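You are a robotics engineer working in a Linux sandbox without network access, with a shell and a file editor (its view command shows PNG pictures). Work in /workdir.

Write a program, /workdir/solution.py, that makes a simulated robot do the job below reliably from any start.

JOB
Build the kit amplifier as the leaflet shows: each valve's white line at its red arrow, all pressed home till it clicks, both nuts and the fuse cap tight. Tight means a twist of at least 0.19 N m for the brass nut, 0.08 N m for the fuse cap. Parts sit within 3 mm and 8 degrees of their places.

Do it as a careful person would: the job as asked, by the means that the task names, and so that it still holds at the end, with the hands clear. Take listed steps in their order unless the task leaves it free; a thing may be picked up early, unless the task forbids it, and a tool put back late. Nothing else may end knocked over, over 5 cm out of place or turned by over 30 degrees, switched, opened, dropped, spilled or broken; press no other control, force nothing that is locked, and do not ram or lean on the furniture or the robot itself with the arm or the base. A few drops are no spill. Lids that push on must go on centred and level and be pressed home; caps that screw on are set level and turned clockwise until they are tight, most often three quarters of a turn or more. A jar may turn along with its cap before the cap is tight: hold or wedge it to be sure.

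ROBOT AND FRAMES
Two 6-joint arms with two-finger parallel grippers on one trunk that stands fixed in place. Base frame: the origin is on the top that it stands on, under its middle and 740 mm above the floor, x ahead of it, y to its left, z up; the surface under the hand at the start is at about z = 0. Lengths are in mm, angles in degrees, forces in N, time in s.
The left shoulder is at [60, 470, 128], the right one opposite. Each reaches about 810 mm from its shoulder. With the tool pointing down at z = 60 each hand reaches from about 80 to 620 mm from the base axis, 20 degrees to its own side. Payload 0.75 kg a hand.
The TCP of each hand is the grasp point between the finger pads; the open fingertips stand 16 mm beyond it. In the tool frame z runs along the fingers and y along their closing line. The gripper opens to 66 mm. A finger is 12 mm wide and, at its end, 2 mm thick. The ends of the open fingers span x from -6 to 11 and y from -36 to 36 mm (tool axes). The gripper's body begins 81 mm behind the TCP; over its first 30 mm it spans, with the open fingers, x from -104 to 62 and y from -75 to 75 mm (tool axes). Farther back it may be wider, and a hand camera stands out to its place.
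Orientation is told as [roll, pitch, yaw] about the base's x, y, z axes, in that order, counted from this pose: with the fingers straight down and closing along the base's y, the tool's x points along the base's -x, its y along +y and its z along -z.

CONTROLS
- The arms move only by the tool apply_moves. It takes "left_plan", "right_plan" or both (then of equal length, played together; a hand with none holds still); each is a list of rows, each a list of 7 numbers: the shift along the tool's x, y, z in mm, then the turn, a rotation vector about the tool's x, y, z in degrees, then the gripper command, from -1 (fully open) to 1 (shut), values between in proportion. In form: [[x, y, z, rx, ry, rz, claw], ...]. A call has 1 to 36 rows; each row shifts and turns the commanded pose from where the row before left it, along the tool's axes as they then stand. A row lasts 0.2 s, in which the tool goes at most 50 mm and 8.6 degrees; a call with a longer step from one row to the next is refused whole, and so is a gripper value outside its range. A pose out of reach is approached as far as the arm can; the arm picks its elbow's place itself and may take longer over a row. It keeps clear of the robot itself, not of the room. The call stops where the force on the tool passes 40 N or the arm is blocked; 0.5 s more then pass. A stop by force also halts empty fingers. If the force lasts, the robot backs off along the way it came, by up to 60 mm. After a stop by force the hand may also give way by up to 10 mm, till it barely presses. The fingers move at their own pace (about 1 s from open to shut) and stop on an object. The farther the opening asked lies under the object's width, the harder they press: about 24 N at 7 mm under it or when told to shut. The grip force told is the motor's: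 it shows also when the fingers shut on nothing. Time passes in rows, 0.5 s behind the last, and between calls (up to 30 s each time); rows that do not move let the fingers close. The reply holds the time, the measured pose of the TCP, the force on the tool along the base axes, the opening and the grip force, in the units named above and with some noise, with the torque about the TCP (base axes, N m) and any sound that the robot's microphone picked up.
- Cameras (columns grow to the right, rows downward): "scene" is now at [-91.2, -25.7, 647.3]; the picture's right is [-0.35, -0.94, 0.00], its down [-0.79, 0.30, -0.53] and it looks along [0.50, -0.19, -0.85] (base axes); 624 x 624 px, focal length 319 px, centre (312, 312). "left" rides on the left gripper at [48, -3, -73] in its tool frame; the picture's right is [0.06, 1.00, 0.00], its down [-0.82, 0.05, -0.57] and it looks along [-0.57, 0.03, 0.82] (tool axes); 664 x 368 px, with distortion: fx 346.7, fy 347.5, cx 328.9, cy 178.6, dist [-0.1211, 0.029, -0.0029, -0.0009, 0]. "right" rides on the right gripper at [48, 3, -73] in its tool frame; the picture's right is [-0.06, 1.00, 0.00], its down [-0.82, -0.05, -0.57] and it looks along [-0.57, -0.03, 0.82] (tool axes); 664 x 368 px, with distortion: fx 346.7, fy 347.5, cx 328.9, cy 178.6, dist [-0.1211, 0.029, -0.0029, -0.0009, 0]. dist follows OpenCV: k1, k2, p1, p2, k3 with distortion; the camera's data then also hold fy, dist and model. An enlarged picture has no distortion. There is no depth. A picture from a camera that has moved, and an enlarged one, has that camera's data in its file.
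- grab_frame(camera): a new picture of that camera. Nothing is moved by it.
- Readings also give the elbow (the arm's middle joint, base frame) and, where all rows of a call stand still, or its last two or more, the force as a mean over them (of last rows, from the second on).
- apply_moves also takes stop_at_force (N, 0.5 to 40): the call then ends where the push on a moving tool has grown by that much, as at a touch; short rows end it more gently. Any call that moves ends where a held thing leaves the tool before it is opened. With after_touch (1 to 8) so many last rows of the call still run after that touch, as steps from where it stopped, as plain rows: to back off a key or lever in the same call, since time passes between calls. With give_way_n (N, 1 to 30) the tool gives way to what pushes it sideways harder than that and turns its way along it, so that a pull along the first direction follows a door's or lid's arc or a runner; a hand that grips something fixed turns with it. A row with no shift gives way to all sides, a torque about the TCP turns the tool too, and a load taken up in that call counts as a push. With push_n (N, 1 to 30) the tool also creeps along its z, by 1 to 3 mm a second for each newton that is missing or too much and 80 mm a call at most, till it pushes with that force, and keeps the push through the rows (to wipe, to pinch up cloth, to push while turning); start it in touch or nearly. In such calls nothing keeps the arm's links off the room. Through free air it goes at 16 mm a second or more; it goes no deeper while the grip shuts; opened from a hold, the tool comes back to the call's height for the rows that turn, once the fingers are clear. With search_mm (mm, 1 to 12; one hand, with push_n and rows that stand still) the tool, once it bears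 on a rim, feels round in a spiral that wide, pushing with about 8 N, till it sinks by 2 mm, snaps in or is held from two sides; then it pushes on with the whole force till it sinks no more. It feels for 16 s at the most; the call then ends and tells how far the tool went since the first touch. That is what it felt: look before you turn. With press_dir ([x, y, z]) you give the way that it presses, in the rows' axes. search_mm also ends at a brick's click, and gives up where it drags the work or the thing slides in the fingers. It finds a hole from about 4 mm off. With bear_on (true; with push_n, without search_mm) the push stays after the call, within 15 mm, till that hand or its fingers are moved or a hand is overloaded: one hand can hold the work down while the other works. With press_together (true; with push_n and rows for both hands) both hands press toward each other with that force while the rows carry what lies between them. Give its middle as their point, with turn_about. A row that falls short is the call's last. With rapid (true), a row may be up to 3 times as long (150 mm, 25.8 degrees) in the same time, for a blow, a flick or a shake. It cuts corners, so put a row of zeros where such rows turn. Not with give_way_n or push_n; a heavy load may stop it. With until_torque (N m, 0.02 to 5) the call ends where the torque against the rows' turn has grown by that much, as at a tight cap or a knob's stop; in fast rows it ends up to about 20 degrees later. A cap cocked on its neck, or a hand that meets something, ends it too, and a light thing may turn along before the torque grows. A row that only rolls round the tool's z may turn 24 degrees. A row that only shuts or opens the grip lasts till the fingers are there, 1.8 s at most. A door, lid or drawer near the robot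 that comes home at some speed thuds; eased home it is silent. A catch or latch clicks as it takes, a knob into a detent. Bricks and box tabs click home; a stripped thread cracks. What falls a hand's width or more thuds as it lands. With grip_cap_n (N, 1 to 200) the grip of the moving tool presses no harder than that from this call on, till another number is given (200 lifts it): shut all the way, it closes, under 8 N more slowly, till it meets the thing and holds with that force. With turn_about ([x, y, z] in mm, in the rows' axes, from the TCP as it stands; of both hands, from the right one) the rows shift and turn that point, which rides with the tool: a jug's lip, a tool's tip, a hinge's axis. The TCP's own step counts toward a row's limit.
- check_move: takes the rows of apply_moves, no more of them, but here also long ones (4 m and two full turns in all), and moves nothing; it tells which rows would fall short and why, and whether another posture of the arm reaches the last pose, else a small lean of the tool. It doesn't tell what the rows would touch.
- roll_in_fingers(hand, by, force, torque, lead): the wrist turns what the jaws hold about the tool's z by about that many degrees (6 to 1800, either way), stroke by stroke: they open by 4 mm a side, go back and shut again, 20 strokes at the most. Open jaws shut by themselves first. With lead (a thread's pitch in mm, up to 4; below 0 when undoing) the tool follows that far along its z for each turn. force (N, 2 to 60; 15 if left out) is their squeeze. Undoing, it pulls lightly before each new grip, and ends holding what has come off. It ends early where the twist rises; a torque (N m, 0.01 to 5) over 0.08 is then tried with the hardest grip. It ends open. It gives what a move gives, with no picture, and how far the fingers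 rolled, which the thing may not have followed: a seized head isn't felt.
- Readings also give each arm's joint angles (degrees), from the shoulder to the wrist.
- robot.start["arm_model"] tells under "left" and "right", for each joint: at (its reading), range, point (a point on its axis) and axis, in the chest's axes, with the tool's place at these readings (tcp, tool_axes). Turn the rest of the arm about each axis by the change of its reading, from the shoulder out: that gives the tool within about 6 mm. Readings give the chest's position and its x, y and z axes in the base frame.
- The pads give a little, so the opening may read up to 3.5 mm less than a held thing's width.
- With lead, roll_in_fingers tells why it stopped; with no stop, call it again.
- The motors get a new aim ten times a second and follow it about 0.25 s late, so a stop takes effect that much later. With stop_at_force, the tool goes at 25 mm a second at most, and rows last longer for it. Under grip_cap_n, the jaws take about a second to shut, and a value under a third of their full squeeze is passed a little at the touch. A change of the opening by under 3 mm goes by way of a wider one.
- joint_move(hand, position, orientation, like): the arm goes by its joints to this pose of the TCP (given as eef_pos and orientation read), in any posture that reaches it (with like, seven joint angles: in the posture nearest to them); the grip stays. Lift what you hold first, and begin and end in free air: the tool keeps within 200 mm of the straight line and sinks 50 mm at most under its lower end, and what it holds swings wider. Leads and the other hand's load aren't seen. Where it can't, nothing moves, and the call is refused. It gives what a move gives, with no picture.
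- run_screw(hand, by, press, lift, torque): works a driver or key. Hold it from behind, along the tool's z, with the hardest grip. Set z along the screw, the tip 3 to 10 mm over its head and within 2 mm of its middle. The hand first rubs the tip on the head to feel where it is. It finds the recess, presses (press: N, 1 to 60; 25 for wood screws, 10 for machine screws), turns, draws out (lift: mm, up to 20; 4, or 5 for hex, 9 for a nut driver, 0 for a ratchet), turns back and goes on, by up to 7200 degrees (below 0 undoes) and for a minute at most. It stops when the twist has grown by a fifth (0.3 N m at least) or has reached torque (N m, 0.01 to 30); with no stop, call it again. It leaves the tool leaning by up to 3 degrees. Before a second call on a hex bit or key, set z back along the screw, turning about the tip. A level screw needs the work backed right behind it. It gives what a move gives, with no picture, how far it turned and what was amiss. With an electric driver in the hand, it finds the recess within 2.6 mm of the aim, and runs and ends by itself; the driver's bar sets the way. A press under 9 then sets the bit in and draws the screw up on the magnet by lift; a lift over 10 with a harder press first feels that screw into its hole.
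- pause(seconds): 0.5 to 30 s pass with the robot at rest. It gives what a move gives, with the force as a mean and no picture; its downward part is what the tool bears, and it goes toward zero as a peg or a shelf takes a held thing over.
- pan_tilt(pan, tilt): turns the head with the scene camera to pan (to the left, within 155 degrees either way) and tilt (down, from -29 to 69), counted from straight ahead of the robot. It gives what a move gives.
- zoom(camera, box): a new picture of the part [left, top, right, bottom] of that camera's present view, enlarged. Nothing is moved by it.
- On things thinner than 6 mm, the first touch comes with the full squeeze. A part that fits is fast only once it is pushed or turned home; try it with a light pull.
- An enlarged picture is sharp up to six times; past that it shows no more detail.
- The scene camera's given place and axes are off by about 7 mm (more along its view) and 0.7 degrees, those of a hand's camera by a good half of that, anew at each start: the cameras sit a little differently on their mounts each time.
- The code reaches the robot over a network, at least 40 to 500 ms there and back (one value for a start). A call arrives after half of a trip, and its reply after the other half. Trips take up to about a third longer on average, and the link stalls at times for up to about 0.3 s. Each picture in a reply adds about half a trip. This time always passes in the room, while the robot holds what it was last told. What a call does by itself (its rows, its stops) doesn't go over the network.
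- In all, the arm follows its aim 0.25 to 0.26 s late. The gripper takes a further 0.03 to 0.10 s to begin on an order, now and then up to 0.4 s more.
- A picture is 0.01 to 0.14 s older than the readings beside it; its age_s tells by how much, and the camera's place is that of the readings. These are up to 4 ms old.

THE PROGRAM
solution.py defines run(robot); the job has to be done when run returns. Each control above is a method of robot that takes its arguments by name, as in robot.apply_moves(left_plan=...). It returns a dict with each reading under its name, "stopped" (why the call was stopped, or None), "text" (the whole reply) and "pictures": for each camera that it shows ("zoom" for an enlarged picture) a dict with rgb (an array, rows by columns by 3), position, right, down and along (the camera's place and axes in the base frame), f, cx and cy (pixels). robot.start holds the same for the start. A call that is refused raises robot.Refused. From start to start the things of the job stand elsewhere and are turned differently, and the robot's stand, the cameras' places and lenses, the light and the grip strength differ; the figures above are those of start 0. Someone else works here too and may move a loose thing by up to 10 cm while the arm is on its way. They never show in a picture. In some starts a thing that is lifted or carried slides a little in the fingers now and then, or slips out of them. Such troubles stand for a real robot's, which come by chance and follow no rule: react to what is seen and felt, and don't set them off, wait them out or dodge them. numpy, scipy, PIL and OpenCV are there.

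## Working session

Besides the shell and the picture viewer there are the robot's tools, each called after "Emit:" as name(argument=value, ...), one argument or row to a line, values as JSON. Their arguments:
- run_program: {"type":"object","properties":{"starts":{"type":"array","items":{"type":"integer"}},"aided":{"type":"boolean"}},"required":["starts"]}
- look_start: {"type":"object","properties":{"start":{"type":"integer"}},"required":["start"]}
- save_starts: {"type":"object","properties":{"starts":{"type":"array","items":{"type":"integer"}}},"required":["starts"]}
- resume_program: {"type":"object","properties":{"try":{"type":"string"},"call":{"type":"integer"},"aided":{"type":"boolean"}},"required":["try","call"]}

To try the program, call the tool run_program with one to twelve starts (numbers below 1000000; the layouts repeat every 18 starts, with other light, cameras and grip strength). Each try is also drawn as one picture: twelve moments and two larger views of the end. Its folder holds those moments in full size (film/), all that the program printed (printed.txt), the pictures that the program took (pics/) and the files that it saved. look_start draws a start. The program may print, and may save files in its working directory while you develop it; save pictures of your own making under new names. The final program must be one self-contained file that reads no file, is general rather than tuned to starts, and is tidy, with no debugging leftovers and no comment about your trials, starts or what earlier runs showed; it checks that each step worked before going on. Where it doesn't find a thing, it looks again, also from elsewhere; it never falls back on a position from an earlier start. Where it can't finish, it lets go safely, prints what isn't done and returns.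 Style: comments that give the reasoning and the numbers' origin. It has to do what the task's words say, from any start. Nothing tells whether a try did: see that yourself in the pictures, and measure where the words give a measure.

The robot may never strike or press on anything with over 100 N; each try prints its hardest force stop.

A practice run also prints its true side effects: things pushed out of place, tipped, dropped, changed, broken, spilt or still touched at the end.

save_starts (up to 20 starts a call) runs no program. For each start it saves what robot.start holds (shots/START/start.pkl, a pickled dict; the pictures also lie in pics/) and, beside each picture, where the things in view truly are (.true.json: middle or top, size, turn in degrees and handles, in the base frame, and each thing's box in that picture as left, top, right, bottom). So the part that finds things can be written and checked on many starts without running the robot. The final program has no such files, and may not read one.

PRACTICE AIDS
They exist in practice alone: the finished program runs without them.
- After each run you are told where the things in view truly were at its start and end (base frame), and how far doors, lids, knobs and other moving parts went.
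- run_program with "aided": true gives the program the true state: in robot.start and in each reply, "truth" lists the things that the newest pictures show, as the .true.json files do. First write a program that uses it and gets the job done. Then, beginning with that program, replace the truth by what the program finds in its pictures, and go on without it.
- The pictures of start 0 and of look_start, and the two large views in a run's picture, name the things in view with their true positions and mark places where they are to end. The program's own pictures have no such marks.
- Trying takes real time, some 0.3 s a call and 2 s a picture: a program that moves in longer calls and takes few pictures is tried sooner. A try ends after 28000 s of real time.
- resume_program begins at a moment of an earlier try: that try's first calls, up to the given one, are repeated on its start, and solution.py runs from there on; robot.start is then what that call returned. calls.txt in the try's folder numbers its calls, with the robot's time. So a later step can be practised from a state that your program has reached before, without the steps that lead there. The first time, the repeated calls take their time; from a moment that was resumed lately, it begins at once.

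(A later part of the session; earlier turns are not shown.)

```bash
cd /workdir && cat src/38_finding.py; cat dev/only.py; cat tmp/ed.py
```

```text
# ---------------------------------------------------------------------------------------------
# Finding things in a picture
# ---------------------------------------------------------------------------------------------

def seen_outline(shape, solids=()):
    """A shape's outline as Fit asks for it, less what the solids hide."""
    def outline(view, pose):
        rows = shape.outline(put(inverse(pose), view.eye))
        shown = unhidden(np.column_stack([put(pose, rows[:, :3]), rows]), view.eye, solids)
        return shown[:, 3:]
    return outline


def table_spots(view, zone, spacing, height=0.0):
    """Points of a grid over a zone (x, x, y, y) whose surroundings the view shows."""
    x, y = np.meshgrid(*[np.arange(low + spacing / 2, high + spacing / 2, spacing)
                         for low, high in (zone[:2], zone[2:])])
    spots = np.stack([x.ravel(), y.ravel(), 0 * x.ravel() + height], 1)
    around = spots[:, None] + arc(0, 0, 0, 0.4 * spacing, 6)[:, :3]
    return spots[view.shows(view.project(around)).any(1)]


def matches(edges, shape, attitudes, zone, spacing, least):
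    """Poses of a shape that score at least so much, the best first.

    An attitude is a pose but for its place on the table. Perspective changes the outline little
    within a cell of the grid, so there it is only slid about.
    """
    view, found = edges.view, []
    cells = table_spots(view, zone, spacing, put(attitudes[0], shape.middle)[2])
    cells = [cell for cell in cells if edges.busy(cell, 0.6 * spacing + shape.middle[2])]
    for attitude in attitudes:
        middle = put(attitude, shape.middle)
        for cell in cells:
            spot = np.array([*cell[:2], middle[2]])
            pose = shift(*(spot - middle)) @ attitude
            outline = shape.outline(put(inverse(pose), view.eye))
            score, offset = edges.best(moved(pose, outline[::len(outline) // 150 + 1]), 0.62 * spacing * view.scale(spot))
            if score > least:
                there = view.on_level(view.project(spot) + offset, middle[2])
                found.append((score, shift(*(there - spot)) @ pose))
    return [pose for _, pose in sorted(found, key=lambda entry: -entry[0])]


def distinct(poses, shape, count, apart, turned=180):
    """The first so many poses, less each that is much like one before it."""
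    kept, middles, axes = [], np.zeros((0, 3)), np.zeros((0, 3))
    for pose in poses:
        middle = put(pose, shape.middle)
        alike = (length(middles - middle) < apart) & (axes @ pose[:3, 2] >= np.cos(np.radians(turned)))
        if len(kept) < count and not alike.any():
            kept.append(pose)
            middles, axes = np.vstack([middles, middle]), np.vstack([axes, pose[:3, 2]])
    return kept


def likeness(views, shape, pose, solids=()):
    """How well the views show a shape at a pose: 0.5 to 0.9 if it is there, else under 0.45.

    That is its edges' mean score, less up to 0.4 for wrong colours. A glimpse counts less.
    """
    scores, misses = [], [0.0]
    for view in views:
        scores.append(agreement(view, moved(pose, seen_outline(shape, solids)(view, pose))))
        for points, colour in shape.painted(put(inverse(pose), view.eye)):
            pixels = view.project(unhidden(put(pose, points), view.eye, solids))
            pixels = pixels[view.shows(pixels)]
            if len(pixels) > 3:
                red, green, blue = np.log(view.sample(pixels, view.rgb) + 6.0).T
                tints = np.stack([red - green, blue - green, (red + green + blue) / 3], 1)
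                off = abs(tints - np.clip(tints, *np.transpose(colour))) @ (1.5, 1.5, 0.4)
                misses.append(np.percentile(off, 40))
                if colour in PLAIN:
                    misses.append(max(np.median(view.sample(pixels, view.slopes)) - 3, 0) / 15)
    scores = np.concatenate(scores)
    whole = len(shape.outline(put(inverse(pose), views[0].eye)))
    return scores.sum() / max(len(scores), 0.4 * whole, 25) - min(sum(misses), 0.4)


def find_furniture(views, shape, yaws, zone, others):
    """The pose of a large thing that stands flat, not where the others do; None if there is none."""
    def best(guesses):
        poses = [Fit(views, seen_outline(shape), guess, (8, 8, 0.01, 0.01, 0.01, 5), (8, 5, 3, 2)).pose
                 for guess in guesses]
        return max(((likeness(views, shape, pose), pose) for pose in poses), key=lambda entry: entry[0])

    edges = EdgeMap(views[0].without(others), max(3 * views[0].scale(300 * EX), 1.5))
    spacing = 100 - 0.5 * shape.middle[2]  # A tall thing's outline changes sooner with its place.
    guesses = matches(edges, shape, [turn(2, yaw) for yaw in yaws], zone, spacing, 0.03)[:20]
    if guesses:
        # Lines that run side by side can hold a fit in the wrong place, so it is shaken once.
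        pose = best(guesses)[1]
        score, pose = best([pose @ shift(x) @ turn(2, yaw) for x in (-6, 0, 6) for yaw in (-3, 0, 3)])
        if score > 0.55:
            return pose
    return None


def table_end(view):
    """The y at which the table's wood ends on the right, or goes out of sight. The wood has
    log(red / blue) over 0.4, walls under 0.15."""
    x, y = np.meshgrid(np.arange(250, 660, 10), np.arange(-560, -900, -3))
    pixels = view.project(np.stack([x, y, 0 * x], -1))
    red, _, blue = np.log(view.sample(pixels, view.rgb) + 6.0).T
    wooden = ((red - blue > 0.27).T & view.shows(pixels)).sum(1) > 5
    return min(y[wooden, 0], default=0)


def rested(kind, pose, eye, supports):
    """One picture tells distance poorly: slides a pose along the line of sight till it lies as
    low as it can without sinking into anything. The supports' sides may be 4 mm off."""
    sight, fars = unit(put(pose, kind.middle) - eye), np.arange(-30, 30, 0.5)
    poses = np.array([shift(*(far * sight)) @ pose for far in fars])
    sunk = np.maximum(-np.max([clearances(supports, shift(*aside) @ poses, kind.points)
                               for aside in arc(0, 0, 0, 4, 6)[:, :3]], 0), 0)
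    return poses[(poses[:, 2, 3] + 0.25 * abs(fars) + 3 * sunk + 100 * (sunk > 5)).argmin()]


def tipped(kind):
    """Attitudes of a part that has fallen: flat, propped on something, or on its head."""
    attitudes = [turn(2, yaw) @ turn(1, tilt) for tilt in ((90, 65) if kind.height > 50 else (90,))
                 for yaw in np.arange(0, 360, 10 if kind.height > 30 else 20)]
    if kind in (TRANSFORMER, NUT, CAPACITOR, FUSE_CAP, KNOB):
        attitudes.append(turn(1, 180))
    return [lifted(pose, -put(pose, kind.points)[:, 2].min()) for pose in attitudes]


class Part:
    """A part, where it is, and whether its line or pointer is known to follow that pose."""

    def __init__(self, kind, pose, score=0.0):
        self.kind, self.pose, self.score = kind, pose, score
        self.marked = self.laid_out = self.strained = self.clicked = self.doubted = False
        self.place, self.seat, self.turned, self.reseats = None, None, 0.0, 0

    @property
    def centre(self):
        return put(self.pose, self.kind.middle)

    @property
    def solid(self):
        return self.kind.solid(self.pose)

    @property
    def upright(self):
        return lean(self.pose) < 12

    def overlaps(self, other):
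        return any(b.solid.gap(put(a.pose, a.kind.points * (0.5, 0.5, 1)))[12:-12].min() < -1
                   for a, b in ((self, other), (other, self)))


# How far a rough match may be off, along and about the part's own axes.
STANDING, FALLEN = (4, 4, 0.01, 0.01, 0.01, 0.01), (6, 6, 6, 8, 8, 0.01)


def in_the_way(solids, view, kind, pose):
    """The solids that may hide some of a part."""
    middle = put(pose, kind.middle)
    return [solid for solid in solids if solid.gap([middle])[0] > 0
            and (solid.low < np.maximum(middle + kind.height, view.eye)).all()
            and (solid.high > np.minimum(middle - kind.height, view.eye)).all()]


def sighting(views, kind, pose, spread, solids):
    """A part fitted to the views from a rough pose, and scored."""
    hiding = in_the_way(solids, views[0], kind, pose)
    reaches = max(views[0].scale(pose[:3, 3]) / 1.7, 1) * np.array([4, 3, 2, 2])
    pose = Fit(views, seen_outline(kind, hiding), pose, spread, reaches).pose
    return Part(kind, pose, likeness(views, kind, pose, hiding))


def recognised(view, kind, pose, spread, solids, reach):
    """A part that should be within reach mm of a pose, fitted from there and from the best match.
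    A rack's hole can match better than the part does: so if the fit is poor, a wide reach is
    searched once more, a ninth at a time."""
    def matched(x, y, reach):
        middle = put(shift(x, y) @ pose, kind.middle)
        offset = edges.best(moved(shift(x, y) @ pose, outline), reach * scale)[1]
        return shift(*view.on_level(view.project(middle) + offset, middle[2]) - middle + (x, y, 0)) @ pose

    def best(guesses):
        return max((sighting([view], kind, guess, spread, solids) for guess in guesses),
                   key=lambda part: part.score)

    scale = view.scale(put(pose, kind.middle))
    outline = seen_outline(kind, in_the_way(solids, view, kind, pose))(view, pose)
    if not len(outline):
        return best([pose])
    edges = EdgeMap(view, 0.8 * scale)
    part = best([pose, matched(0, 0, reach)])
    if part.score < 0.45 and reach > 10:
        asides = np.array([-2, 0, 2]) * reach / 3
        part = max(part, best(matched(x, y, reach / 3) for x in asides for y in asides),
                   key=lambda part: part.score)
    return part


def regripped(view, kind, pose, pads, slides, spread, solids):
    """Fits of a held part that has slid down, or tipped about the pads' x or y, each with what it
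    has to score more than an unmoved fit to be believed."""
    scale, tall, hold = view.scale(put(pose, kind.middle)), kind.height > 40, inverse(pads) @ pose
    edges, guesses = EdgeMap(view, 0.8 * scale), []
    for slide, swing, roll in itertools.product(slides, range(-12, 13, 3 if tall else 12),
                                                (-4, 0, 4) if tall else (0,)):
        guess = lifted(pads, -slide) @ turn(1, swing) @ turn(0, roll) @ hold
        outline, middle = moved(guess, kind.outline(put(inverse(guess), view.eye))), put(guess, kind.middle)
        outline = outline[view.shows(view.project(outline[:, :3]))]
        if len(outline) > 10:
            score, offset = edges.best(outline, 2 * scale)
            aside = view.on_level(view.project(middle) + offset, middle[2]) - middle
            doubt = 0.08 + 0.004 * (abs(slide) + abs(swing) + abs(roll))
            guesses.append((score - doubt, doubt, shift(*aside) @ guess))
    return [(sighting([view], kind, guess, spread, solids), doubt)
            for _, doubt, guess in sorted(guesses, key=lambda entry: -entry[0])[:8]]


def perched(view, kind, seat, solids):
    """The best fit of a part that has caught on a rim a little above its seat, and leans there."""
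    guesses = [lifted(seat, height) @ turn(2, way) @ turn(1, tilt)
               for height in (0, 6) for way in range(0, 360, 45) for tilt in (12, 24)]
    return max((recognised(view, kind, guess, (0.3, 0.3, 0.15, 0.8, 0.8, 0.01), solids, 5) for guess in guesses),
               key=lambda part: part.score)


def shaken(views, part, solids):
    """The best fit round about a fallen part's: its many like edges can hold a fit awry."""
    kind = part.kind
    for _ in range(2):
        about = part.pose @ shift(*kind.middle)
        shakes = np.vstack([np.diag([0, 0, 4, 6, 8, 0])[2:5] * sign for sign in (-1, 1)])
        part = max([part] + [sighting(views, kind, about @ twist(x) @ shift(*-kind.middle), FALLEN,
                                      solids) for x in shakes], key=lambda part: part.score)
    return part


def stands_out(view, pose):
    """Whether a lying fuse's white body is lighter than what is on both sides of it, as the long
    edges of the racks are not."""
    aside = unit(np.cross(pose[:3, 2], view.eye - pose[:3, 3]))
    body = put(pose, np.outer(range(9, 24, 2), EZ))
    tones = [np.median(view.sample(view.project(body + k * aside)).min(-1)) for k in (-6.5, 0, 6.5)]
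    return tones[1] > max(tones[::2]) + 15


def find_parts(views, wanted, zone, supports, racks, known, level=0.0):
    """The parts that views show in a zone at a level, no more of a kind than wanted says.

    supports are the solids of the furniture, racks the racks with their poses, and known the
    parts that are accounted for. What stands clearly is taken first; the kinds that are still
    missing then are sought in every attitude, among the edges that nothing explains.
    """
    def standing(kind):
        poses = matches(edges, kind, [shift(z=level)], zone, spacing, 0.12)
        holes = [pose @ shift(0, y, z) for rack, pose in racks
                 for y, _, z, kinds in rack.holes if kind in kinds]
        parts = [sighting(views, kind, pose, STANDING, solids())
                 for pose in distinct(poses, kind, 10, 3)]
        return [part for part in parts if clearances(supports, [part.pose], kind.points) > -6] + [
            sighting(views, kind, pose, STANDING, solids()) for pose in holes
            if zone[0] < pose[0, 3] < zone[1] and zone[2] < pose[1, 3] < zone[3]]

    def fallen(kind):
        poses = matches(edges, kind, [lifted(pose, level) for pose in tipped(kind)], zone,
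                        2 * spacing, 0.05)
        poses = sorted(poses, key=lambda pose: kind is FUSE and not stands_out(view, pose))
        parts = [sighting(views, kind, pose, FALLEN, solids()) for pose in distinct(poses, kind, 50, 6, 8)]
        for part in sorted(parts, key=lambda part: -part.score + doubt(part))[:5]:
            part = shaken(views, part, solids())
            if len(views) == 1:
                part.pose = rested(kind, part.pose, view.eye, supports)
            if clearances(supports, [part.pose], kind.points) > -4:
                yield part

    def doubt(part):
        """Squat parts seldom fall over, and their few edges fit in many places."""
        if part.kind is FUSE:
            return 0.1 if stands_out(view, part.pose) else 0.42
        return 0.25 * (part.kind.height < 50)

    def merit(part):
        """A part that neither stands nor lies needs something to lean on. Any small ring looks like
        a standing fuse, which is likely only in a rack's hole (4 mm up), and any black knob looks
        much like the fuse cap."""
        kind, unpropped = part.kind, False
        if 12 < abs(lean(part.pose) - 90) < 78:
            middle = put(part.pose, kind.points[abs(kind.points[:, 2] / kind.height - 0.6) < 0.3])
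            unpropped = min(solid.gap(middle).min() for solid in solids()) > 4
        if part.upright:
            return part.score - 0.15 * (kind is FUSE and part.pose[2, 3] < level + 2) - 0.09 * (kind is FUSE_CAP)
        return part.score - doubt(part) - 0.15 * unpropped

    def take(parts, least):
        for part in sorted(parts, key=merit, reverse=True):
            kind = part.kind
            if (merit(part) > least and kind in missing()
                    and not any(part.overlaps(other) for other in known + found)):
                # Edges that a part just taken explains or hides no longer count for this one.
                hiding = in_the_way(solids(), view, kind, part.pose)
                part.score = min(part.score, likeness(views, kind, part.pose, hiding) + 0.1)
                if merit(part) > least:
                    found.append(part)

    def missing():
        return [kind for kind in wanted if sum(part.kind is kind for part in found) < wanted[kind]]

    def solids():
        return supports + [part.solid for part in known + found]

    view, found = views[0], []
    ground = view.on_level(view.centre, level)
    scale, spacing = view.scale(ground), min(length(ground - view.eye) / 14, 45)
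    view = view.without([solid for solid in supports if solid.high[2] > level + 20])
    edges = EdgeMap(view, 1.1 * scale)
    take([part for kind in missing() for part in standing(kind)], 0.6)
    if missing():
        edges = EdgeMap(view.without([part.solid for part in known + found]), 1.5 * scale)
        take([part for kind in missing() for part in standing(kind)], 0.52)
        take([part for kind in missing() for part in (*standing(kind), *fallen(kind))], 0.42)
    return found


# A valve's white line runs up its base: the base's radius, and the heights between which to look.
BASES = {RECTIFIER: (16.2, 13, 26), POWER_VALVE: (16.2, 13, 26), SMALL_VALVE: (10.5, 8, 11.3)}
DEGREES = np.arange(360)


def ridges(view, rings, width):
    """For each degree round some rings, how much lighter it is than both its sides."""
    tone = np.median(view.sample(view.project(rings)).min(-1), 0)
    tone = np.mean([np.roll(tone, k) for k in range(-int(width / 4), int(width / 4) + 1)], 0)
    sides = np.roll(tone, int(width)), np.roll(tone, -int(width))
    return tone - np.maximum(*sides), tone - np.minimum(*sides)


def peak(values, near, span):
    """The middle of the hump of some values by degree that lies within a span of a degree."""
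    around = near + np.arange(-span, span + 1)
    values = np.nan_to_num(values[around % 360])
    weights = np.maximum(values - 0.4 * values.max(), 0) + 1e-9
    return weights @ around / weights.sum()


def line_contrast(view, kind, pose):
    """How clearly a white line of 2.2 mm shows at each degree round a valve; NaN where unseen."""
    radius, low, high = BASES[kind]
    rings = np.array([moved(pose, arc(0, 0, z, radius, 360, -0.5, 359.5))[:, :3]
                      for z in np.linspace(low, high, 5)])
    facing = heading(put(inverse(pose), view.eye))
    seen = (abs(wrap(DEGREES - facing)) < 58) & view.shows(view.project(rings)).all(0)
    return np.where(seen, ridges(view, rings, np.degrees(2.2 / radius))[0], np.nan)


def pointer_turn(view, pose):
    """How far a knob's black pointer lies from the +y of its pose; None if it doesn't show."""
    rings = np.array([moved(pose, arc(0, 0, KNOB.height, r, 360, -0.5, 359.5))[:, :3]
                      for r in np.linspace(6, 10, 5)])
    darkness = -ridges(view, rings, 18)[1]
    return wrap(peak(darkness, darkness.argmax(), 15) - 90) if darkness.max() > 25 else None


def agreed_line(contrasts):
    """The degree at which all views that have it in sight show a line (None if there is none),
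    and whether two of them do. The line's contrast is 40 and more, the grain's under 10."""
    nearby = np.fmax.reduce([np.roll(contrasts, k, 1) for k in range(-4, 5)]) + 0 * contrasts
    least = np.nan_to_num(np.fmin.reduce(nearby))
    best = least.argmax()
    if least[best] < 14:
        return None, False
    seeing = contrasts[np.isfinite(contrasts[:, best])]
    return np.mean([peak(view, best, 14) for view in seeing]), len(seeing) > 1
ONLY={}
DROP={135:25,142:-25}
_mount=Handler.mount
def dropping(h,place):
    if START in DROP and place.kind is FUSE:
        tilt=DROP.pop(START); b,a=h.bench,h.arm
        spot=Planner(b,FUSE).likely_spots(40,a.pose[:3,3],(a,inverse(a.hold)[None,None]))[0][0]
        yaw=heading(spot[:3,3]-a.shoulder)
        b.travel(a,pointing_down(spot[:3,3]+42*EZ,yaw+40*(START%3-1),tilt)); a.jaws(24); log('DROPPED at',spot[:3,3]); raise Trouble('dropped on purpose')
    return _mount(h,place)
Handler.mount=dropping
def sub(p,a,b):
    s=open(p).read(); assert s.count(a)==1,(p,a,s.count(a)); open(p,'w').write(s.replace(a,b))
def span(p,a,b,new):
    s=open(p).read(); i=s.index(a); j=s.index(b,i) if b else len(s); open(p,'w').write(s[:i]+new+s[j:])
G,ED,CH,P,FU,FI,A,R,B,PL,H,J=['/workdir/src/%s.py'%n for n in '10_geometry 20_edges 30_chassis 35_parts 37_furniture 38_finding 40_arm 50_room 60_bench 70_plan 75_handling 80_job'.split()]
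```

```bash
cd /workdir && cat src/40_arm.py; cat dev/hooks.py
```

```text
# ---------------------------------------------------------------------------------------------
# The arms. Links and ranges are those of robot.start["arm_model"]; both arms are counted with
# the right arm's signs, and the joint that has no range is left out.
# ---------------------------------------------------------------------------------------------

UPPER_ARM, UPPER_ARM_BEND = np.hypot(60, 300), np.degrees(np.arctan2(60, 300))
FOREARM, WRIST_TO_TCP, OPENING = 300.0, 199.7, 66.0
TOOL_DOWN = turn(1, 180)
# Kept a few degrees inside the true ranges, and clear of the straight elbow and wrist.
JOINT_LOW = np.array([-165, -95, 24, -150, 12, -170])
JOINT_HIGH = np.array([165, 66, 168, 150, 123, 170])


def links(shoulder, q):
    """Frames at the six joints (the axes are z, y, y, z, y, z) and at the TCP."""
    waist = shift(*shoulder) @ turn(2, q[0])
    upper = waist @ turn(1, q[1])
    elbow = upper @ shift(60, 0, 300) @ turn(1, q[2])
    forearm = elbow @ turn(2, q[3])
    wrist = forearm @ shift(z=FOREARM) @ turn(1, q[4])
    hand = wrist @ turn(2, q[5])
    return waist, upper, elbow, forearm, wrist, hand, hand @ shift(z=WRIST_TO_TCP)


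def joints(shoulder, tools):
    """Joint angles for tool poses, elbow up; NaN where one is too far off."""
    wrist = tools[..., :3, 3] - WRIST_TO_TCP * tools[..., :3, 2] - shoulder
    cosine = (length(wrist) ** 2 - UPPER_ARM ** 2 - FOREARM ** 2) / (2 * UPPER_ARM * FOREARM)
    bend = np.arccos(np.where(abs(cosine) < 1, cosine, np.nan))
    waist = np.arctan2(wrist[..., 1], wrist[..., 0])
    upper = (np.arctan2(length(wrist[..., :2]), wrist[..., 2])
             - np.arctan2(FOREARM * np.sin(bend), UPPER_ARM + FOREARM * np.cos(bend)))
    # The rows of the tool's axes, turned back by the waist and by the forearm's pitch.
    x, y, z = np.moveaxis(tools[..., :3, :3], -2, 0)
    c, s = np.cos(waist)[..., None], np.sin(waist)[..., None]
    x, y = c * x + s * y, c * y - s * x
    c, s = np.cos(upper + bend)[..., None], np.sin(upper + bend)[..., None]
    x, z = c * x - s * z, s * x + c * z
    q = [waist, upper, bend, np.arctan2(y[..., 2], x[..., 2]),
         np.arctan2(np.hypot(x[..., 2], y[..., 2]), z[..., 2]), np.arctan2(z[..., 1], -z[..., 0])]
    return np.degrees(np.stack(q, -1)) + (0, -UPPER_ARM_BEND, UPPER_ARM_BEND, 0, 0, 0)


def slack(q):
    """How far each joint hangs from its command, and how far its friction lets it trail.

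    Both follow the levers of the links' weights; the factors are fitted to steps in free air.
    """
    a = np.radians([q[1] + UPPER_ARM_BEND, q[1] + q[2], q[3], q[4]])
    (upper, fore, roll, pitch), c = np.sin(a), np.cos(a)
    hand = fore * c[3] + c[1] * pitch * c[2]
    sag = (0, 1.1 * upper + 0.6 * fore + 0.1 * hand, 0.55 * fore + 0.1 * hand,
           -0.55 * fore * pitch * roll, 0.35 * (c[1] * pitch + fore * c[3] * c[2]), 0)
    band = 0.25, max(0.48 * (upper + fore + 0.67 * hand) - 0.05, 0.15), 0.45, 0.15, 0.1, 0.22
    return np.array(sag), np.array(band)


class Calibration:
    """A Kalman filter for all that the readings get wrong.

    For each arm: six joint offsets, its camera's seat (a twist) and the give of its three
    pitch joints under their own weight. Then the scene camera's seat and the chassis's pose.
    Every picture of the chassis ties them together.
    """

    ARM = {"left": slice(0, 15), "right": slice(15, 30)}
    SEAT = {"left": slice(6, 12), "right": slice(21, 27), "scene": slice(30, 36)}
    CHASSIS = slice(36, 42)

    def __init__(self):
        arm = [1.5, 1.5, 1.5, 2.5, 2.5, 2.5] + [3] * 3 + [0.4] * 3 + [0.4] * 3
        self.x = np.zeros(42)
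        self.covariance = np.diag(np.array(arm * 2 + [6, 6, 9] + [0.6] * 3 + [1] * 6) ** 2)
        self.anchor = np.eye(4)
        self.arms = {}

    def free_chassis(self, rough):
        """Forgets where the chassis was; it still stands flat on the table."""
        self.anchor = rough
        self.x[self.CHASSIS] = 0
        self.covariance[self.CHASSIS] = self.covariance[:, self.CHASSIS] = 0
        self.covariance[self.CHASSIS, self.CHASSIS] = np.diag(
            np.array([20, 20, 0.5, 0.03, 0.03, 4]) ** 2)

    def loosen_chassis(self):
        """Allows for the chassis having slid by a millimetre or two."""
        self.covariance[self.CHASSIS, self.CHASSIS] += np.diag([1.5, 1.5, 0, 0, 0, 0.5]) ** 2

    def chassis(self, x=None):
        return self.anchor @ twist((self.x if x is None else x)[self.CHASSIS])

    def offsets(self, name, q, x=None):
        """True minus read joint angles. The give follows the lever of the links beyond."""
        own = (self.x if x is None else x)[self.ARM[name]]
        upper, fore, hand = np.sin(np.radians(np.cumsum(q[[1, 2, 4]]) + (UPPER_ARM_BEND, 0, 0)))
        return own[:6] + (0, own[12] * (upper + 0.6 * fore + 0.2 * hand),
                          own[13] * (fore + 0.3 * hand), 0, own[14] * hand, 0)

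    def camera(self, view, x=None):
        x = self.x if x is None else x
        seat = twist(x[self.SEAT[view.camera]])
        if view.camera == "scene":
            return view.stated @ seat
        arm = self.arms[view.camera]
        q = view.joints + self.offsets(arm.name, view.joints, x)
        return links(arm.shoulder, q)[-1] @ arm.mount @ seat

    def apparent(self, view):
        """How the chassis's apparent pose in a view depends on the state, and its covariance."""
        back = inverse(self.chassis()) @ self.camera(view)
        _, slopes = derivative(
            lambda x: untwist(back @ inverse(self.camera(view, x)) @ self.chassis(x)), self.x)
        # What no constant explains, about the camera: 0.25 mm and 0.05 degrees a picture.
        _, loose = derivative(lambda x: untwist(back @ twist(x) @ inverse(back)), np.zeros(6))
        noise = loose @ np.diag(np.array([0.25] * 3 + [0.05] * 3) ** 2) @ loose.T
        return slopes, noise, slopes @ self.covariance @ slopes.T + noise

    def learn(self, view, fit, slopes, noise):
        """Takes in a fit that was made with the expectation from apparent() as its prior."""
        expected = slopes @ self.covariance @ slopes.T + noise
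        gain = self.covariance @ slopes.T @ np.linalg.inv(expected)
        seen, before = inverse(view.pose) @ fit.pose, self.x
        for _ in range(3):
            miss = untwist(inverse(self.chassis()) @ self.camera(view) @ seen)
            self.x = before + gain @ (miss + slopes @ (self.x - before))
        self.covariance = self.covariance - gain @ (expected - fit.covariance) @ gain.T
        if view.camera != "scene":
            # Load and posture change the offsets a little, so the filter never quite freezes.
            first = self.ARM[view.camera].start
            self.covariance[range(first, first + 6), range(first, first + 6)] += 0.02 ** 2
        view.pose = self.chassis() @ inverse(seen)


def hand_pieces(width):
    """The gripper's convex pieces: two fingers, their two carriages and the body. Each is a pair
    of rectangles (x, x, y, y, z) in the tool frame."""
    tips, roots, carriages = ([(x0, x1, s * (width / 2 + y0), s * (width / 2 + y1), z) for s in (-1, 1)]
                              for x0, x1, y0, y1, z in
                              ((-6, 7, 0, 2.5, 16.5), (-27, 31, 2, 21, -45), (-23, 23, 3, 24, -75)))
    body = [(-26, 26, -76, 76, -75, -102), (26, 60, -13, 13, -68, -110),
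            (-112, 30, -28, 28, -97, -140), (-36, 36, -36, 36, -140, -235)]
    return np.array([*zip(tips, roots), *zip(roots, carriages),
                     *[(box[:5], box[:4] + box[5:]) for box in body]], float)


def corners(piece):
    return piece[:, [[0, 2, 4], [0, 3, 4], [1, 3, 4], [1, 2, 4]]].reshape(-1, 3)


def surface(pieces, step):
    """Points all over some pieces of the gripper, no farther apart than the step."""
    points = []
    for a, b in pieces:
        for share in np.linspace(0, 1, int(abs(b[4] - a[4]) / step) + 2):
            x0, x1, y0, y1, z = a + share * (b - a)
            x, y = np.meshgrid(np.linspace(x0, x1, int(abs(x1 - x0) / step) + 2),
                               np.linspace(y0, y1, int(abs(y1 - y0) / step) + 2))
            outer = (x == x0) | (x == x1) | (y == y0) | (y == y1) | (share == 0)
            points.append(np.stack([x, y, 0 * x + z], -1)[outer])
    return np.vstack(points)


def finger_points(width):
    pieces = hand_pieces(width)
    return np.vstack([surface(pieces[:2], 8), surface(pieces[2:4], 16)])


BODY_POINTS = surface(hand_pieces(0)[4:], 20)


class Arm:
    """One arm, moved by true poses of its TCP."""

    def __init__(self, robot, name, calibration):
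        self.robot, self.name, self.calibration = robot, name, calibration
        calibration.arms[name] = self
        model = robot.start["arm_model"][name]
        self.shoulder = np.add(robot.start["chest position"], model["point"][1])
        self.signs = np.array([model["axis"][0][2], 1, 1] * 2)[[0, 1, 2, 3, 4, 3]]
        # All that was heard, and where the hand was when a latch gave way.
        self.sounds, self.pops = [], []
        # Tool poses that the robot has turned down.
        self.barred = []
        self.read(robot.start)
        self.mount = inverse(self.stated) @ stated_pose(robot.start["pictures"][name])
        self.command = self.stated
        self.synced = False
        self.extra, self.doubt = np.zeros((6, 2)), np.tile(np.diag([0.3, 0.1]) ** 2, (6, 1, 1))
        self.claw = -1.0
        # The part in the fingers, and its pose in the tool frame.
        self.load = self.hold = None

    def read(self, reply):
        self.reply = reply
        axes = Rotation.from_euler("xyz", reply[self.name + "_orientation"], degrees=True)
        self.stated = frame(axes.as_matrix(), reply[self.name + "_eef_pos"]) @ TOOL_DOWN
        self.q = self.joints_at(self.stated)
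        self.width = reply[self.name + "_width"]
        self.sounds += [reply["heard"]] if "heard" in reply else []
        self.pops += [self.stated[:3, 3]] * (reply.get("heard") == "pop")
        return reply

    def joints_at(self, stated):
        """The joint readings are rounded to 0.1 degree, the pose is finer: use that if it can."""
        told = np.delete(self.reply[self.name + "_joint angles"], 2) * self.signs
        q = joints(self.shoulder, stated)
        return told + wrap(q - told) if q[2] > 20 else told

    def pose_at(self, q):
        return links(self.shoulder, q + self.calibration.offsets(self.name, q))[-1]

    @property
    def pose(self):
        return self.pose_at(self.q)

    def solve(self, pose):
        """Joint readings that give a true pose; None out of reach."""
        q = joints(self.shoulder, pose)
        q = q - self.calibration.offsets(self.name, q - self.calibration.offsets(self.name, q))
        return q if (q > JOINT_LOW).all() and (q < JOINT_HIGH).all() else None

    def elbow_y(self, q):
        """How far to the right the arm sticks out: by its elbow (48 mm thick), or leaning back by
        the corner of its upper arm (35 mm)."""
        waist, upper = np.sin(np.radians(q[..., 0])), np.radians(q[..., 1])
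        return self.shoulder[1] + np.minimum(
            UPPER_ARM * np.sin(upper + np.radians(UPPER_ARM_BEND)) * waist - 48,
            300 * np.sin(upper) * waist - 35)

    def reach(self, pose):
        q = self.solve(pose)
        if q is None:
            raise Trouble("out of reach")
        return q

    def play(self, commands):
        """Plays commanded joint angles, a row for each, split up where a row would be too long."""
        rows = []
        for q in commands:
            goal = links(self.shoulder, q)[-1]
            whole = untwist(inverse(self.command) @ goal)
            only_rolls = abs(whole[:5]).max() < 0.02
            count = int(max(length(whole[:3]) / 48, length(whole[3:]) / (23.9 if only_rolls else 8.4))) + 1
            for left in range(count, 0, -1):
                step = untwist(inverse(self.command) @ goal) / left
                step[:5] *= not only_rolls
                self.command = self.command @ twist(step)
                rows.append([*map(float, step), float(self.claw)])
        for first in range(0, len(rows), 36):
            reply = self.send(rows[first:first + 36])
            if reply["stopped"]:
                break
        return reply

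    def send(self, rows, **options):
        reply = self.read(self.robot.apply_moves(**{self.name + "_plan": rows}, **options))
        if reply["stopped"] or "out of reach" in reply["text"] or "push_n" in options:
            # After a stop or a guided move the robot's command is only roughly known.
            self.command, self.synced = self.stated, False
        return reply

    def sync(self):
        """joint_move takes an absolute pose, which makes the command known again. For free air."""
        if self.synced:
            return
        goal = links(self.shoulder, self.resting(self.q))[-1]
        turns = Rotation.from_matrix((goal @ TOOL_DOWN)[:3, :3]).as_euler("xyz", degrees=True)
        try:
            self.read(self.robot.joint_move(
                hand=self.name, position=goal[:3, 3].tolist(), orientation=turns.tolist(),
                like=self.reply[self.name + "_joint angles"]))
            self.command, self.synced = goal, True
        except self.robot.Refused:
            pass

    def resting(self, q):
        """The command under which the joints stay at q."""
        return q - slack(q)[0] - self.extra[:, 0]

    def leading(self, path):
        """Commands for a run of joint angles, each just far enough ahead to make its joint slide."""
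        ways = np.tanh(np.diff([self.q, *path], axis=0) / 0.06)
        return [self.resting(q) + (slack(q)[1] - self.extra[:, 1]) * way for q, way in zip(path, ways)]

    def permits(self, *poses):
        """Whether the robot would go through some poses; it keeps well off its own body."""
        path = [*map(self.solve, poses)]
        if any(q is None for q in path):
            return False
        self.sync()
        commands = self.leading([*np.linspace(self.q, path[0], 8)[1:], *path[1:]])
        goals = [self.command] + [links(self.shoulder, q)[-1] for q in commands]
        rows = [[*map(float, untwist(inverse(a) @ b)), self.claw] for a, b in zip(goals, goals[1:])]
        return "short" not in self.robot.check_move(**{self.name + "_plan": rows})["text"]

    def follow(self, path, touching=False):
        """Runs along joint angles. The lead is taken back at the end, or the joints would creep on."""
        steps, commands = np.diff([self.q, *path], axis=0), self.leading(path)
        reply = self.play(commands + [commands[-1], self.resting(path[-1])])
        if reply["stopped"] and not touching:
            raise Trouble(reply["stopped"])
        if self.synced and not touching:
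            self.learn(self.q - path[-1], np.tanh(steps[-1] / 0.06), abs(steps).sum())

    def wind(self, command):
        """Turns the hand clockwise to a command; returns the torque against that, in N m."""
        reply = self.play([command])
        if reply["stopped"]:
            raise Trouble(reply["stopped"])
        return -self.pose[:3, 2] @ reply[self.name + "_moment"]

    def learn(self, miss, way, travelled):
        """A Kalman filter for each joint: how much more it hangs and how much less it trails than
        slack() says. A joint lands within about 0.12 degree; its sag drifts as the arm travels."""
        self.doubt[:, 0, 0] += min(0.001 * travelled, 0.05)
        self.doubt[:, 1, 1] += 0.0005
        slopes = np.stack([np.ones(6), way], 1) * (abs(way) > 0.8)[:, None]
        both = (self.doubt @ slopes[..., None])[..., 0]
        gain = both / ((both * slopes).sum(1) + 0.12 ** 2)[:, None]
        self.extra = np.clip(self.extra + gain * miss[:, None], (-3, -0.4), (3, 0.2))
        self.doubt -= gain[:, :, None] * both[:, None]

    def settle(self, goal, within, point=(0, 0, 0), way=EZ):
        """Nudges the joints till a point of the tool frame is so near to where the goal puts it.

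        Errors along the way it will go on count less. The wrist joints jump by 0.3 degree when they
        break free, so they are left alone once the tool points right to 0.8 degree, and each try
        asks for less.
        """
        for nudges in range(8):
            miss = put(goal, point) - put(self.pose, point)
            askew = length(untwist(inverse(goal) @ self.pose)[3:]) > 0.8
            near = length(miss - 0.7 * (miss @ way) * way) < within + 0.12 * nudges
            if nudges == 7 or near and not askew:
                return
            if askew:
                self.follow([self.reach(goal)])
            else:
                _, slopes = derivative(
                    lambda q: put(self.pose_at(np.r_[q, self.q[3:]]), point), self.q[:3])
                self.follow([self.q + np.r_[np.linalg.solve(slopes, miss), 0, 0, 0]])

    def dip(self, goal, point, above, below, within=0.5):
        """Lets a point of the tool frame down through where a goal puts it, from so far above to so
        far below, by the shoulder alone. Returns how far above that place it ends.

        Joints that move together get out of step by their friction, which throws the point a
        millimetre aside. One joint keeps to its arc, and drags nothing if it is held up.
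        """
        q, target = self.reach(goal), put(goal, point)
        down = np.degrees(1 / length((target - self.shoulder)[:2])) * np.eye(6)[1]
        start = self.pose_at(q - above * down)
        self.line(start, 4, touching=True)
        self.settle(start, within, point, unit(put(start, point) - target))
        drop = put(self.pose, point)[2] - target[2] + below
        self.follow(np.linspace(self.q, self.q + drop * down, int(abs(drop) / 1.6) + 2)[1:], touching=True)
        return put(self.pose, point)[2] - target[2]

    @property
    def give(self):
        """How far beyond a contact the tool is asked to go to press with 6 N. The shoulder yields
        a radian to 150 N m, so the arm is four times as stiff at half the reach."""
        return 6 * length((self.pose[:3, 3] - self.shoulder)[:2]) ** 2 / 150e3

    def nudge_down(self, depth):
        """Asks the shoulder alone for so many mm more, and half a degree for its friction; but for
        no more than it takes to press lightly."""
        reach = length((self.pose[:3, 3] - self.shoulder)[:2])
        down = min(np.degrees(depth / reach) + 0.5, np.degrees(self.give / reach)) * np.eye(6)[1]
        self.follow([self.q + share * down for share in (0.6, 0.8, 1)], touching=True)

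    def undip(self, height):
        """Lifts the tool by the shoulder alone."""
        up = -np.degrees(height / length((self.pose[:3, 3] - self.shoulder)[:2])) * np.eye(6)[1]
        self.follow(np.linspace(self.q, self.q + up, int(height / 4) + 2)[1:], touching=True)

    def sweep(self, *stops):
        """Joint angles from here through the stops, one set for each row, slower at the end."""
        path, q = [], self.q
        for stop in stops:
            marks = [self.pose_at(q + (stop - q) * k / 4) for k in range(5)]
            steps = np.array([untwist(inverse(a) @ b) for a, b in zip(marks, marks[1:])])
            count = int(4 * max(length(steps[:, :3]).max() / 40, length(steps[:, 3:]).max() / 7.5)) + 1
            path += [q + (stop - q) * (k + 1) / count for k in range(count)]
            q = stop
        before = path[-2] if len(path) > 1 else self.q
        return np.array(path[:-1] + [before + 0.7 * (q - before), q])

    def line(self, goal, step, touching=False):
        """Goes straight to a pose, by at most so many mm a row."""
        if not touching:
            self.sync()
        start = self.pose
        whole = untwist(inverse(start) @ goal)
        count = int(max(length(whole[:3]) / step, length(whole[3:]) / 6)) + 1
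        self.follow([self.reach(between(start, goal, (k + 1) / count)) for k in range(count)], touching)

    def rise(self, height):
        """Lifts the command straight up from wherever a push has left it."""
        rows = int(height / 4) + 1
        self.command = lifted(self.command, height)
        return self.send([[*map(float, height / rows * self.stated[2, :3]), 0.0, 0.0, 0.0, self.claw]] * rows)

    def still(self, count):
        return [[0.0] * 6 + [self.claw]] * count

    def press(self, force, rows=6, **options):
        """Pushes straight down, however the tool leans."""
        return self.send(self.still(rows), push_n=force, press_dir=(-self.pose[2, :3]).tolist(), **options)

    def set_opening(self, width):
        """The fingers follow during the next rows."""
        self.claw = float(np.clip(1 - 2 * width / OPENING, -1, 1))

    def jaws(self, width):
        self.set_opening(width)
        self.send(self.still(1))
import pickle, time, traceback, sys, os, inspect
np.set_printoptions(precision=1, suppress=True, linewidth=220)
START=int(os.getcwd().split('start')[-1]) if 'start' in os.path.basename(os.getcwd()) else -1
LOG=open('log.txt','w')
def log(*a): print('%6.1f'%SPY.t,'#%d'%SPY.n,*a,file=LOG,flush=True)
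TN={TRANSFORMER:'output transformer',CAPACITOR:'plug-in capacitor'}
class Spy:
    """dev only: logs every call"""
    def __init__(s, robot):
        s._r=robot; s.start=robot.start; s.Refused=robot.Refused; s.log=[]; s.n=0; s.truth=robot.start.get('truth') or []; s.t=0; s.pics=[]; s.bench=None
    def __getattr__(s, name):
        def call(**kw):
            try: r=getattr(s._r,name)(**kw)
            except s.Refused as e: log('REFUSED',name,str(e)[:200]); raise
            s.n+=1; s.t=r.get('t',s.t)
            if r.get('pictures'): s.truth=r.get('truth') or []
            s.log.append(dict(n=s.n,name=name,kw=kw,by=[f.f_code.co_name for f in frames()][:7],r={k:v for k,v in r.items() if k not in('pictures','truth','text')}))
            extra=[l.split('; the commanded')[0] for l in r['text'].split('\n') if not l.startswith(('t:','left_','right_','chest','head pan','left joints','right joints','taken')) and 'it has an f' not in l and l.strip()]
            extra=[l for l in extra if not l.startswith('stops so far')]
            if extra and name not in('grab_frame','zoom') and 'every row' not in extra[0]: log('      [%s]'%name,' | '.join(extra))
            return r
        return call
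def frames():
    f=sys._getframe(2)
    while f: yield f; f=f.f_back
def true_of(kind,near):
    c=[t for t in SPY.truth if t['name']==TN.get(kind,kind.name)]
    t=min(c,key=lambda t:length(np.array(t['centre'])-near),default=None)
    return t if t and length(np.array(t['centre'])-near)<120 else None
def world():
    """true frame -> my frame, by the chassis"""
    c=[t for t in SPY.truth if 'chassis' in t['name']]
    if c: SPY.W=SPY.bench.chassis@inverse(shift(*c[0]['centre'][:2])@turn(2,c[0]['yaw']))
    return getattr(SPY,'W',np.eye(4))
def vs_truth(kind,pose):
    W=world(); c=put(pose,kind.middle); t=true_of(kind,put(inverse(W),c))
    if not t: return 'no truth'
    return 'true-mine %s yaw %.0f tilt %s z %s'%(put(W,t['centre'])-c,wrap(t['yaw']+heading(W[:,0])-heading(pose[:,0])),t.get('tilt'),t.get('foot_top_z'))
def hook(cls,name,before=None,after=None):
    f=getattr(cls,name)
    def g(self,*a,**k):
        x=before(self,*a,**k) if before else None
        r=f(self,*a,**k)
        if after: after(self,r,x,*a,**k)
        return r
    g.__code__=g.__code__.replace(co_name='_'); setattr(cls,name,g)
def keep_view(b,v,x,pic,cam):
    by=[f.f_code.co_name for f in frames() if f.f_code.co_name not in('_','look','close_look')]
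    SPY.pics.append(dict(n=SPY.n,t=SPY.t,p={**{k:q for k,q in pic.items() if k!='rgb'},'png':cv2.imencode('.webp',pic['rgb'],[cv2.IMWRITE_WEBP_QUALITY,95])[1]},cam=cam,pose=v.pose,tag=by[0],by=by[:4],chassis=b.chassis,tool={a.name:(a.pose,a.width) for a in b.arms},truth=SPY.truth,
        parts=[(KINDS.index(p.kind),p.pose,p in b.mounted) for p in b.parts()]))
hook(Bench,'view',after=keep_view)
def looked(h,r,x,part,pose,spread,reach,camera=None):
    v,seen=r; p=SPY.pics[-1]; p.update(kind=KINDS.index(part.kind),guess=pose,spread=spread,seen=seen.pose,score=seen.score)
    d=untwist(inverse(h.arm.pose)@seen.pose@shift(*part.kind.middle))[:3]-untwist(inverse(h.arm.pose)@pose@shift(*part.kind.middle))[:3]
    log('   look',p['tag'],'%.2f'%seen.score,'moved(tool)',d,'turn %.1f'%angle(pose[:3,2],seen.pose[:3,2]),'w',h.arm.width,vs_truth(part.kind,seen.pose))
hook(Handler,'close_look',after=looked)
hook(Bench,'fit_chassis',before=lambda b,*a,**k:b.chassis,after=lambda b,f,x,v,*a,**k:log('   chassis',v.camera,'sup %.2f hits %d'%(f.support,f.hits),untwist(inverse(x)@f.pose),'' if f.sound else 'UNSOUND',a,k.get('learn','')))
hook(Handler,'pick',before=lambda h,p,g,o:log('PICK',p.kind.name,h.arm.name,'at',p.centre,'lean %.0f'%lean(p.pose),'tilt %.0f'%angle(g[:3,2],-EZ),'open',o,'score %.2f'%p.score))
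hook(Handler,'set_down',before=lambda h,p:(log('SET DOWN',p[:3,3]),h.arm.load)[1],after=lambda h,r,p,pose:h.close_look(p,p.pose,ENLARGED*np.array([6,6,.5,.2,.2,.1]),8) if EXTRA else None)
def mounted(h,r,p,place):
    if not r: return log('   SWUNG')
    h.bench.parts(); log('   mounted',vs_truth(p.kind,p.pose),'likeness %.2f'%likeness([LASTVIEW[0]],p.kind,p.pose,h.bench.solids(p)))
LASTVIEW=[None]; hook(Bench,'look',after=lambda b,v,x,*a,**k:LASTVIEW.__setitem__(0,v))
hook(Handler,'mount',before=lambda h,pl:(log('MOUNT',pl.kind.name,pl.seat[:2,3]),h.arm.load)[1],after=mounted)
SEAT=[None]
def state(a,tag):
    r=a.reply; n=a.name
    log('    ',tag,untwist(inverse(SEAT[0])@a.pose@a.hold) if a.load and SEAT[0] is not None else '','F',r.get(n+'_mean force',r[n+'_wrist_force']),r[n+'_moment'],'w',a.width,'' if a.synced else 'unsynced')
hook(Handler,'insert',before=lambda h,s,pl,m:SEAT.__setitem__(0,s),after=lambda h,r,x,s,pl,m:(log('   inserted',r,h.arm.sounds[-3:],'tool lean %.0f'%angle(h.arm.pose[:3,2],-EZ)),SEAT.__setitem__(0,None)))
DIP=[None]
def settled(a,r,x,goal,within,point=(0,0,0),way=EZ):
    m=put(a.pose,point)-put(goal,point); DIP[0]=m-way*m[2]/way[2]
hook(Arm,'settle',after=settled)
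hook(Arm,'dip',before=lambda a,*x,**k:SPY.n,after=lambda a,r,n,*x,**k:state(a,'dip(%d) %.1f miss %s'%(SPY.n-n,r,DIP[0][:2])))
hook(Arm,'follow',after=lambda a,r,x,*p,**k:state(a,'wring') if 'wring' in [f.f_code.co_name for f in frames()][:3] else None)
hook(Arm,'nudge_down',after=lambda a,r,x,d:state(a,'nudge %.1f'%d))
hook(Handler,'check_hold',before=lambda h:h.arm.hold,after=lambda h,r,x:log('   hold',untwist(h.arm.hold@inverse(x)),vs_truth(h.arm.load.kind,h.held)) if h.arm.hold is not x else None)
hook(Handler,'lower',after=lambda h,r,x,p,ht,st:state(h.arm,'lower %.0f'%ht))
hook(Arm,'press',after=lambda a,r,x,f,*aa,**k:state(a,'press %d %s'%(f,k or '')))
hook(Handler,'find_line',after=lambda h,r,x:log('   line',h.arm.load.marked))
_agreed=agreed_line
def agreed_line(c):
    r=_agreed(c); log('     contrast max %.0f at %d ->'%(np.nanmax(c[-1]),np.nanargmax(c[-1])) if np.isfinite(c[-1]).any() else 'nan',r); return r
hook(Handler,'press_home',before=lambda h,p,g:log('PRESS HOME',p.kind.name,h.arm.name),after=lambda h,r,x,p,g:log('   pressed %.1f'%r,h.arm.sounds[-3:]))
WINDS=[]
hook(Arm,'wind',after=lambda a,r,x,c:WINDS.append(r))
def stroked(h,r,x,p,g,span,tq):
    log('    stroke from %d gone %d aim %.2f'%(p.turned,r[0],tq),'w %.1f->%.1f'%(x[1],h.arm.width),'g',h.arm.reply[h.arm.name+'_gripper_force'],'drift',(h.arm.pose@inverse(g)-x[0])[:3,3],' '.join('%d'%round(100*w) for w in WINDS)); WINDS.clear()
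hook(Handler,'stroke',before=lambda h,p,g,*a:(h.arm.pose@inverse(g),h.arm.width),after=stroked)
hook(Arm,'permits',after=lambda a,r,x,*p:None if r and len(p)==2 else log('    permits',r,'r %.0f z %.0f lean %.0f'%(length((p[-2][:3,3]-a.shoulder)[:2]),p[-2][2,3],angle(p[-2][:3,2],-EZ))))
hook(Handler,'tighten',before=lambda h,p,g,s,o:log('TIGHTEN',p.kind.name,h.arm.name,'span',s,'open',o,'tilt %.0f'%angle(g[:3,2],-EZ)),after=lambda h,r,x,p,*a:(h.bench.parts(),h.bench.look(h.arm.name),log('   tightened',vs_truth(p.kind,p.pose))) if EXTRA else None)
hook(Bench,'survey',before=lambda b:log('SURVEY'),after=lambda b,r,x:log('   missing',[k.name for k in b.missing()],'racks',len(b.racks),'leaflets',len(b.leaflets),'fallen',[p.kind.name for p in b.loose if not p.upright],'min score %.2f'%min([p.score for p in b.loose]+[1])))
hook(Bench,'search',before=lambda b,k:log('SEARCH',k.name))
hook(Job,'recover',before=lambda j,s:log('RECOVER'))
def snapshot():
    b=SPY.bench
    if b is None or b.mosaic is None: return
    st=dict(x=b.calibration.x,anchor=b.calibration.anchor,wall=b.wall,racks=[(RACKS.index(r),p) for r,p in b.racks],leaflets=b.leaflets,
        parts=[(KINDS.index(p.kind),p.pose,p in b.mounted,p.marked) for p in b.parts()],arms=[(a.q,a.width,a.hold,b.parts().index(a.load) if a.load in b.parts() else None) for a in b.arms])
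    pickle.dump(st,open('state%d.pkl'%SPY.n,'wb'))
def _tr(self,*a):
    snapshot()
    log('TROUBLE',*a,[f.f_code.co_name for f in frames() if f.f_code.co_name!='_'][:5])
Trouble.__init__=_tr
hook(Bench,'__init__',after=lambda b,r,x,robot:setattr(SPY,'bench',b))
EXTRA=False; ONLY={}
_steps=steps
def steps():
    return [s for i,s in enumerate(_steps()) if i in ONLY.get(START,range(99))]
_run=run
def run(robot):
    global SPY
    SPY=Spy(robot); T=time.time(); C=time.process_time()
    try: _run(SPY)
    except Exception: traceback.print_exc(file=sys.stdout); traceback.print_exc(file=LOG)
    try:
        b=SPY.bench; b.look('scene',put(b.chassis,rectangle(-150,150,-95,95,80,30)[:,:3]),30)
        for p in b.mounted: log('END',p.kind.name,vs_truth(p.kind,b.chassis@p.seat))
    except Exception: traceback.print_exc(file=LOG)
    pickle.dump(SPY.log,open('calls.pkl','wb')); pickle.dump(SPY.pics,open('pics.pkl','wb')); import resource; print('real %.0f cpu %.0f sim %.0f calls %d began %s rss %d'%(time.time()-T,time.process_time()-C,SPY.t,SPY.n,time.strftime('%H:%M',time.gmtime(T)),resource.getrusage(resource.RUSAGE_SELF).ru_maxrss//1024))
```

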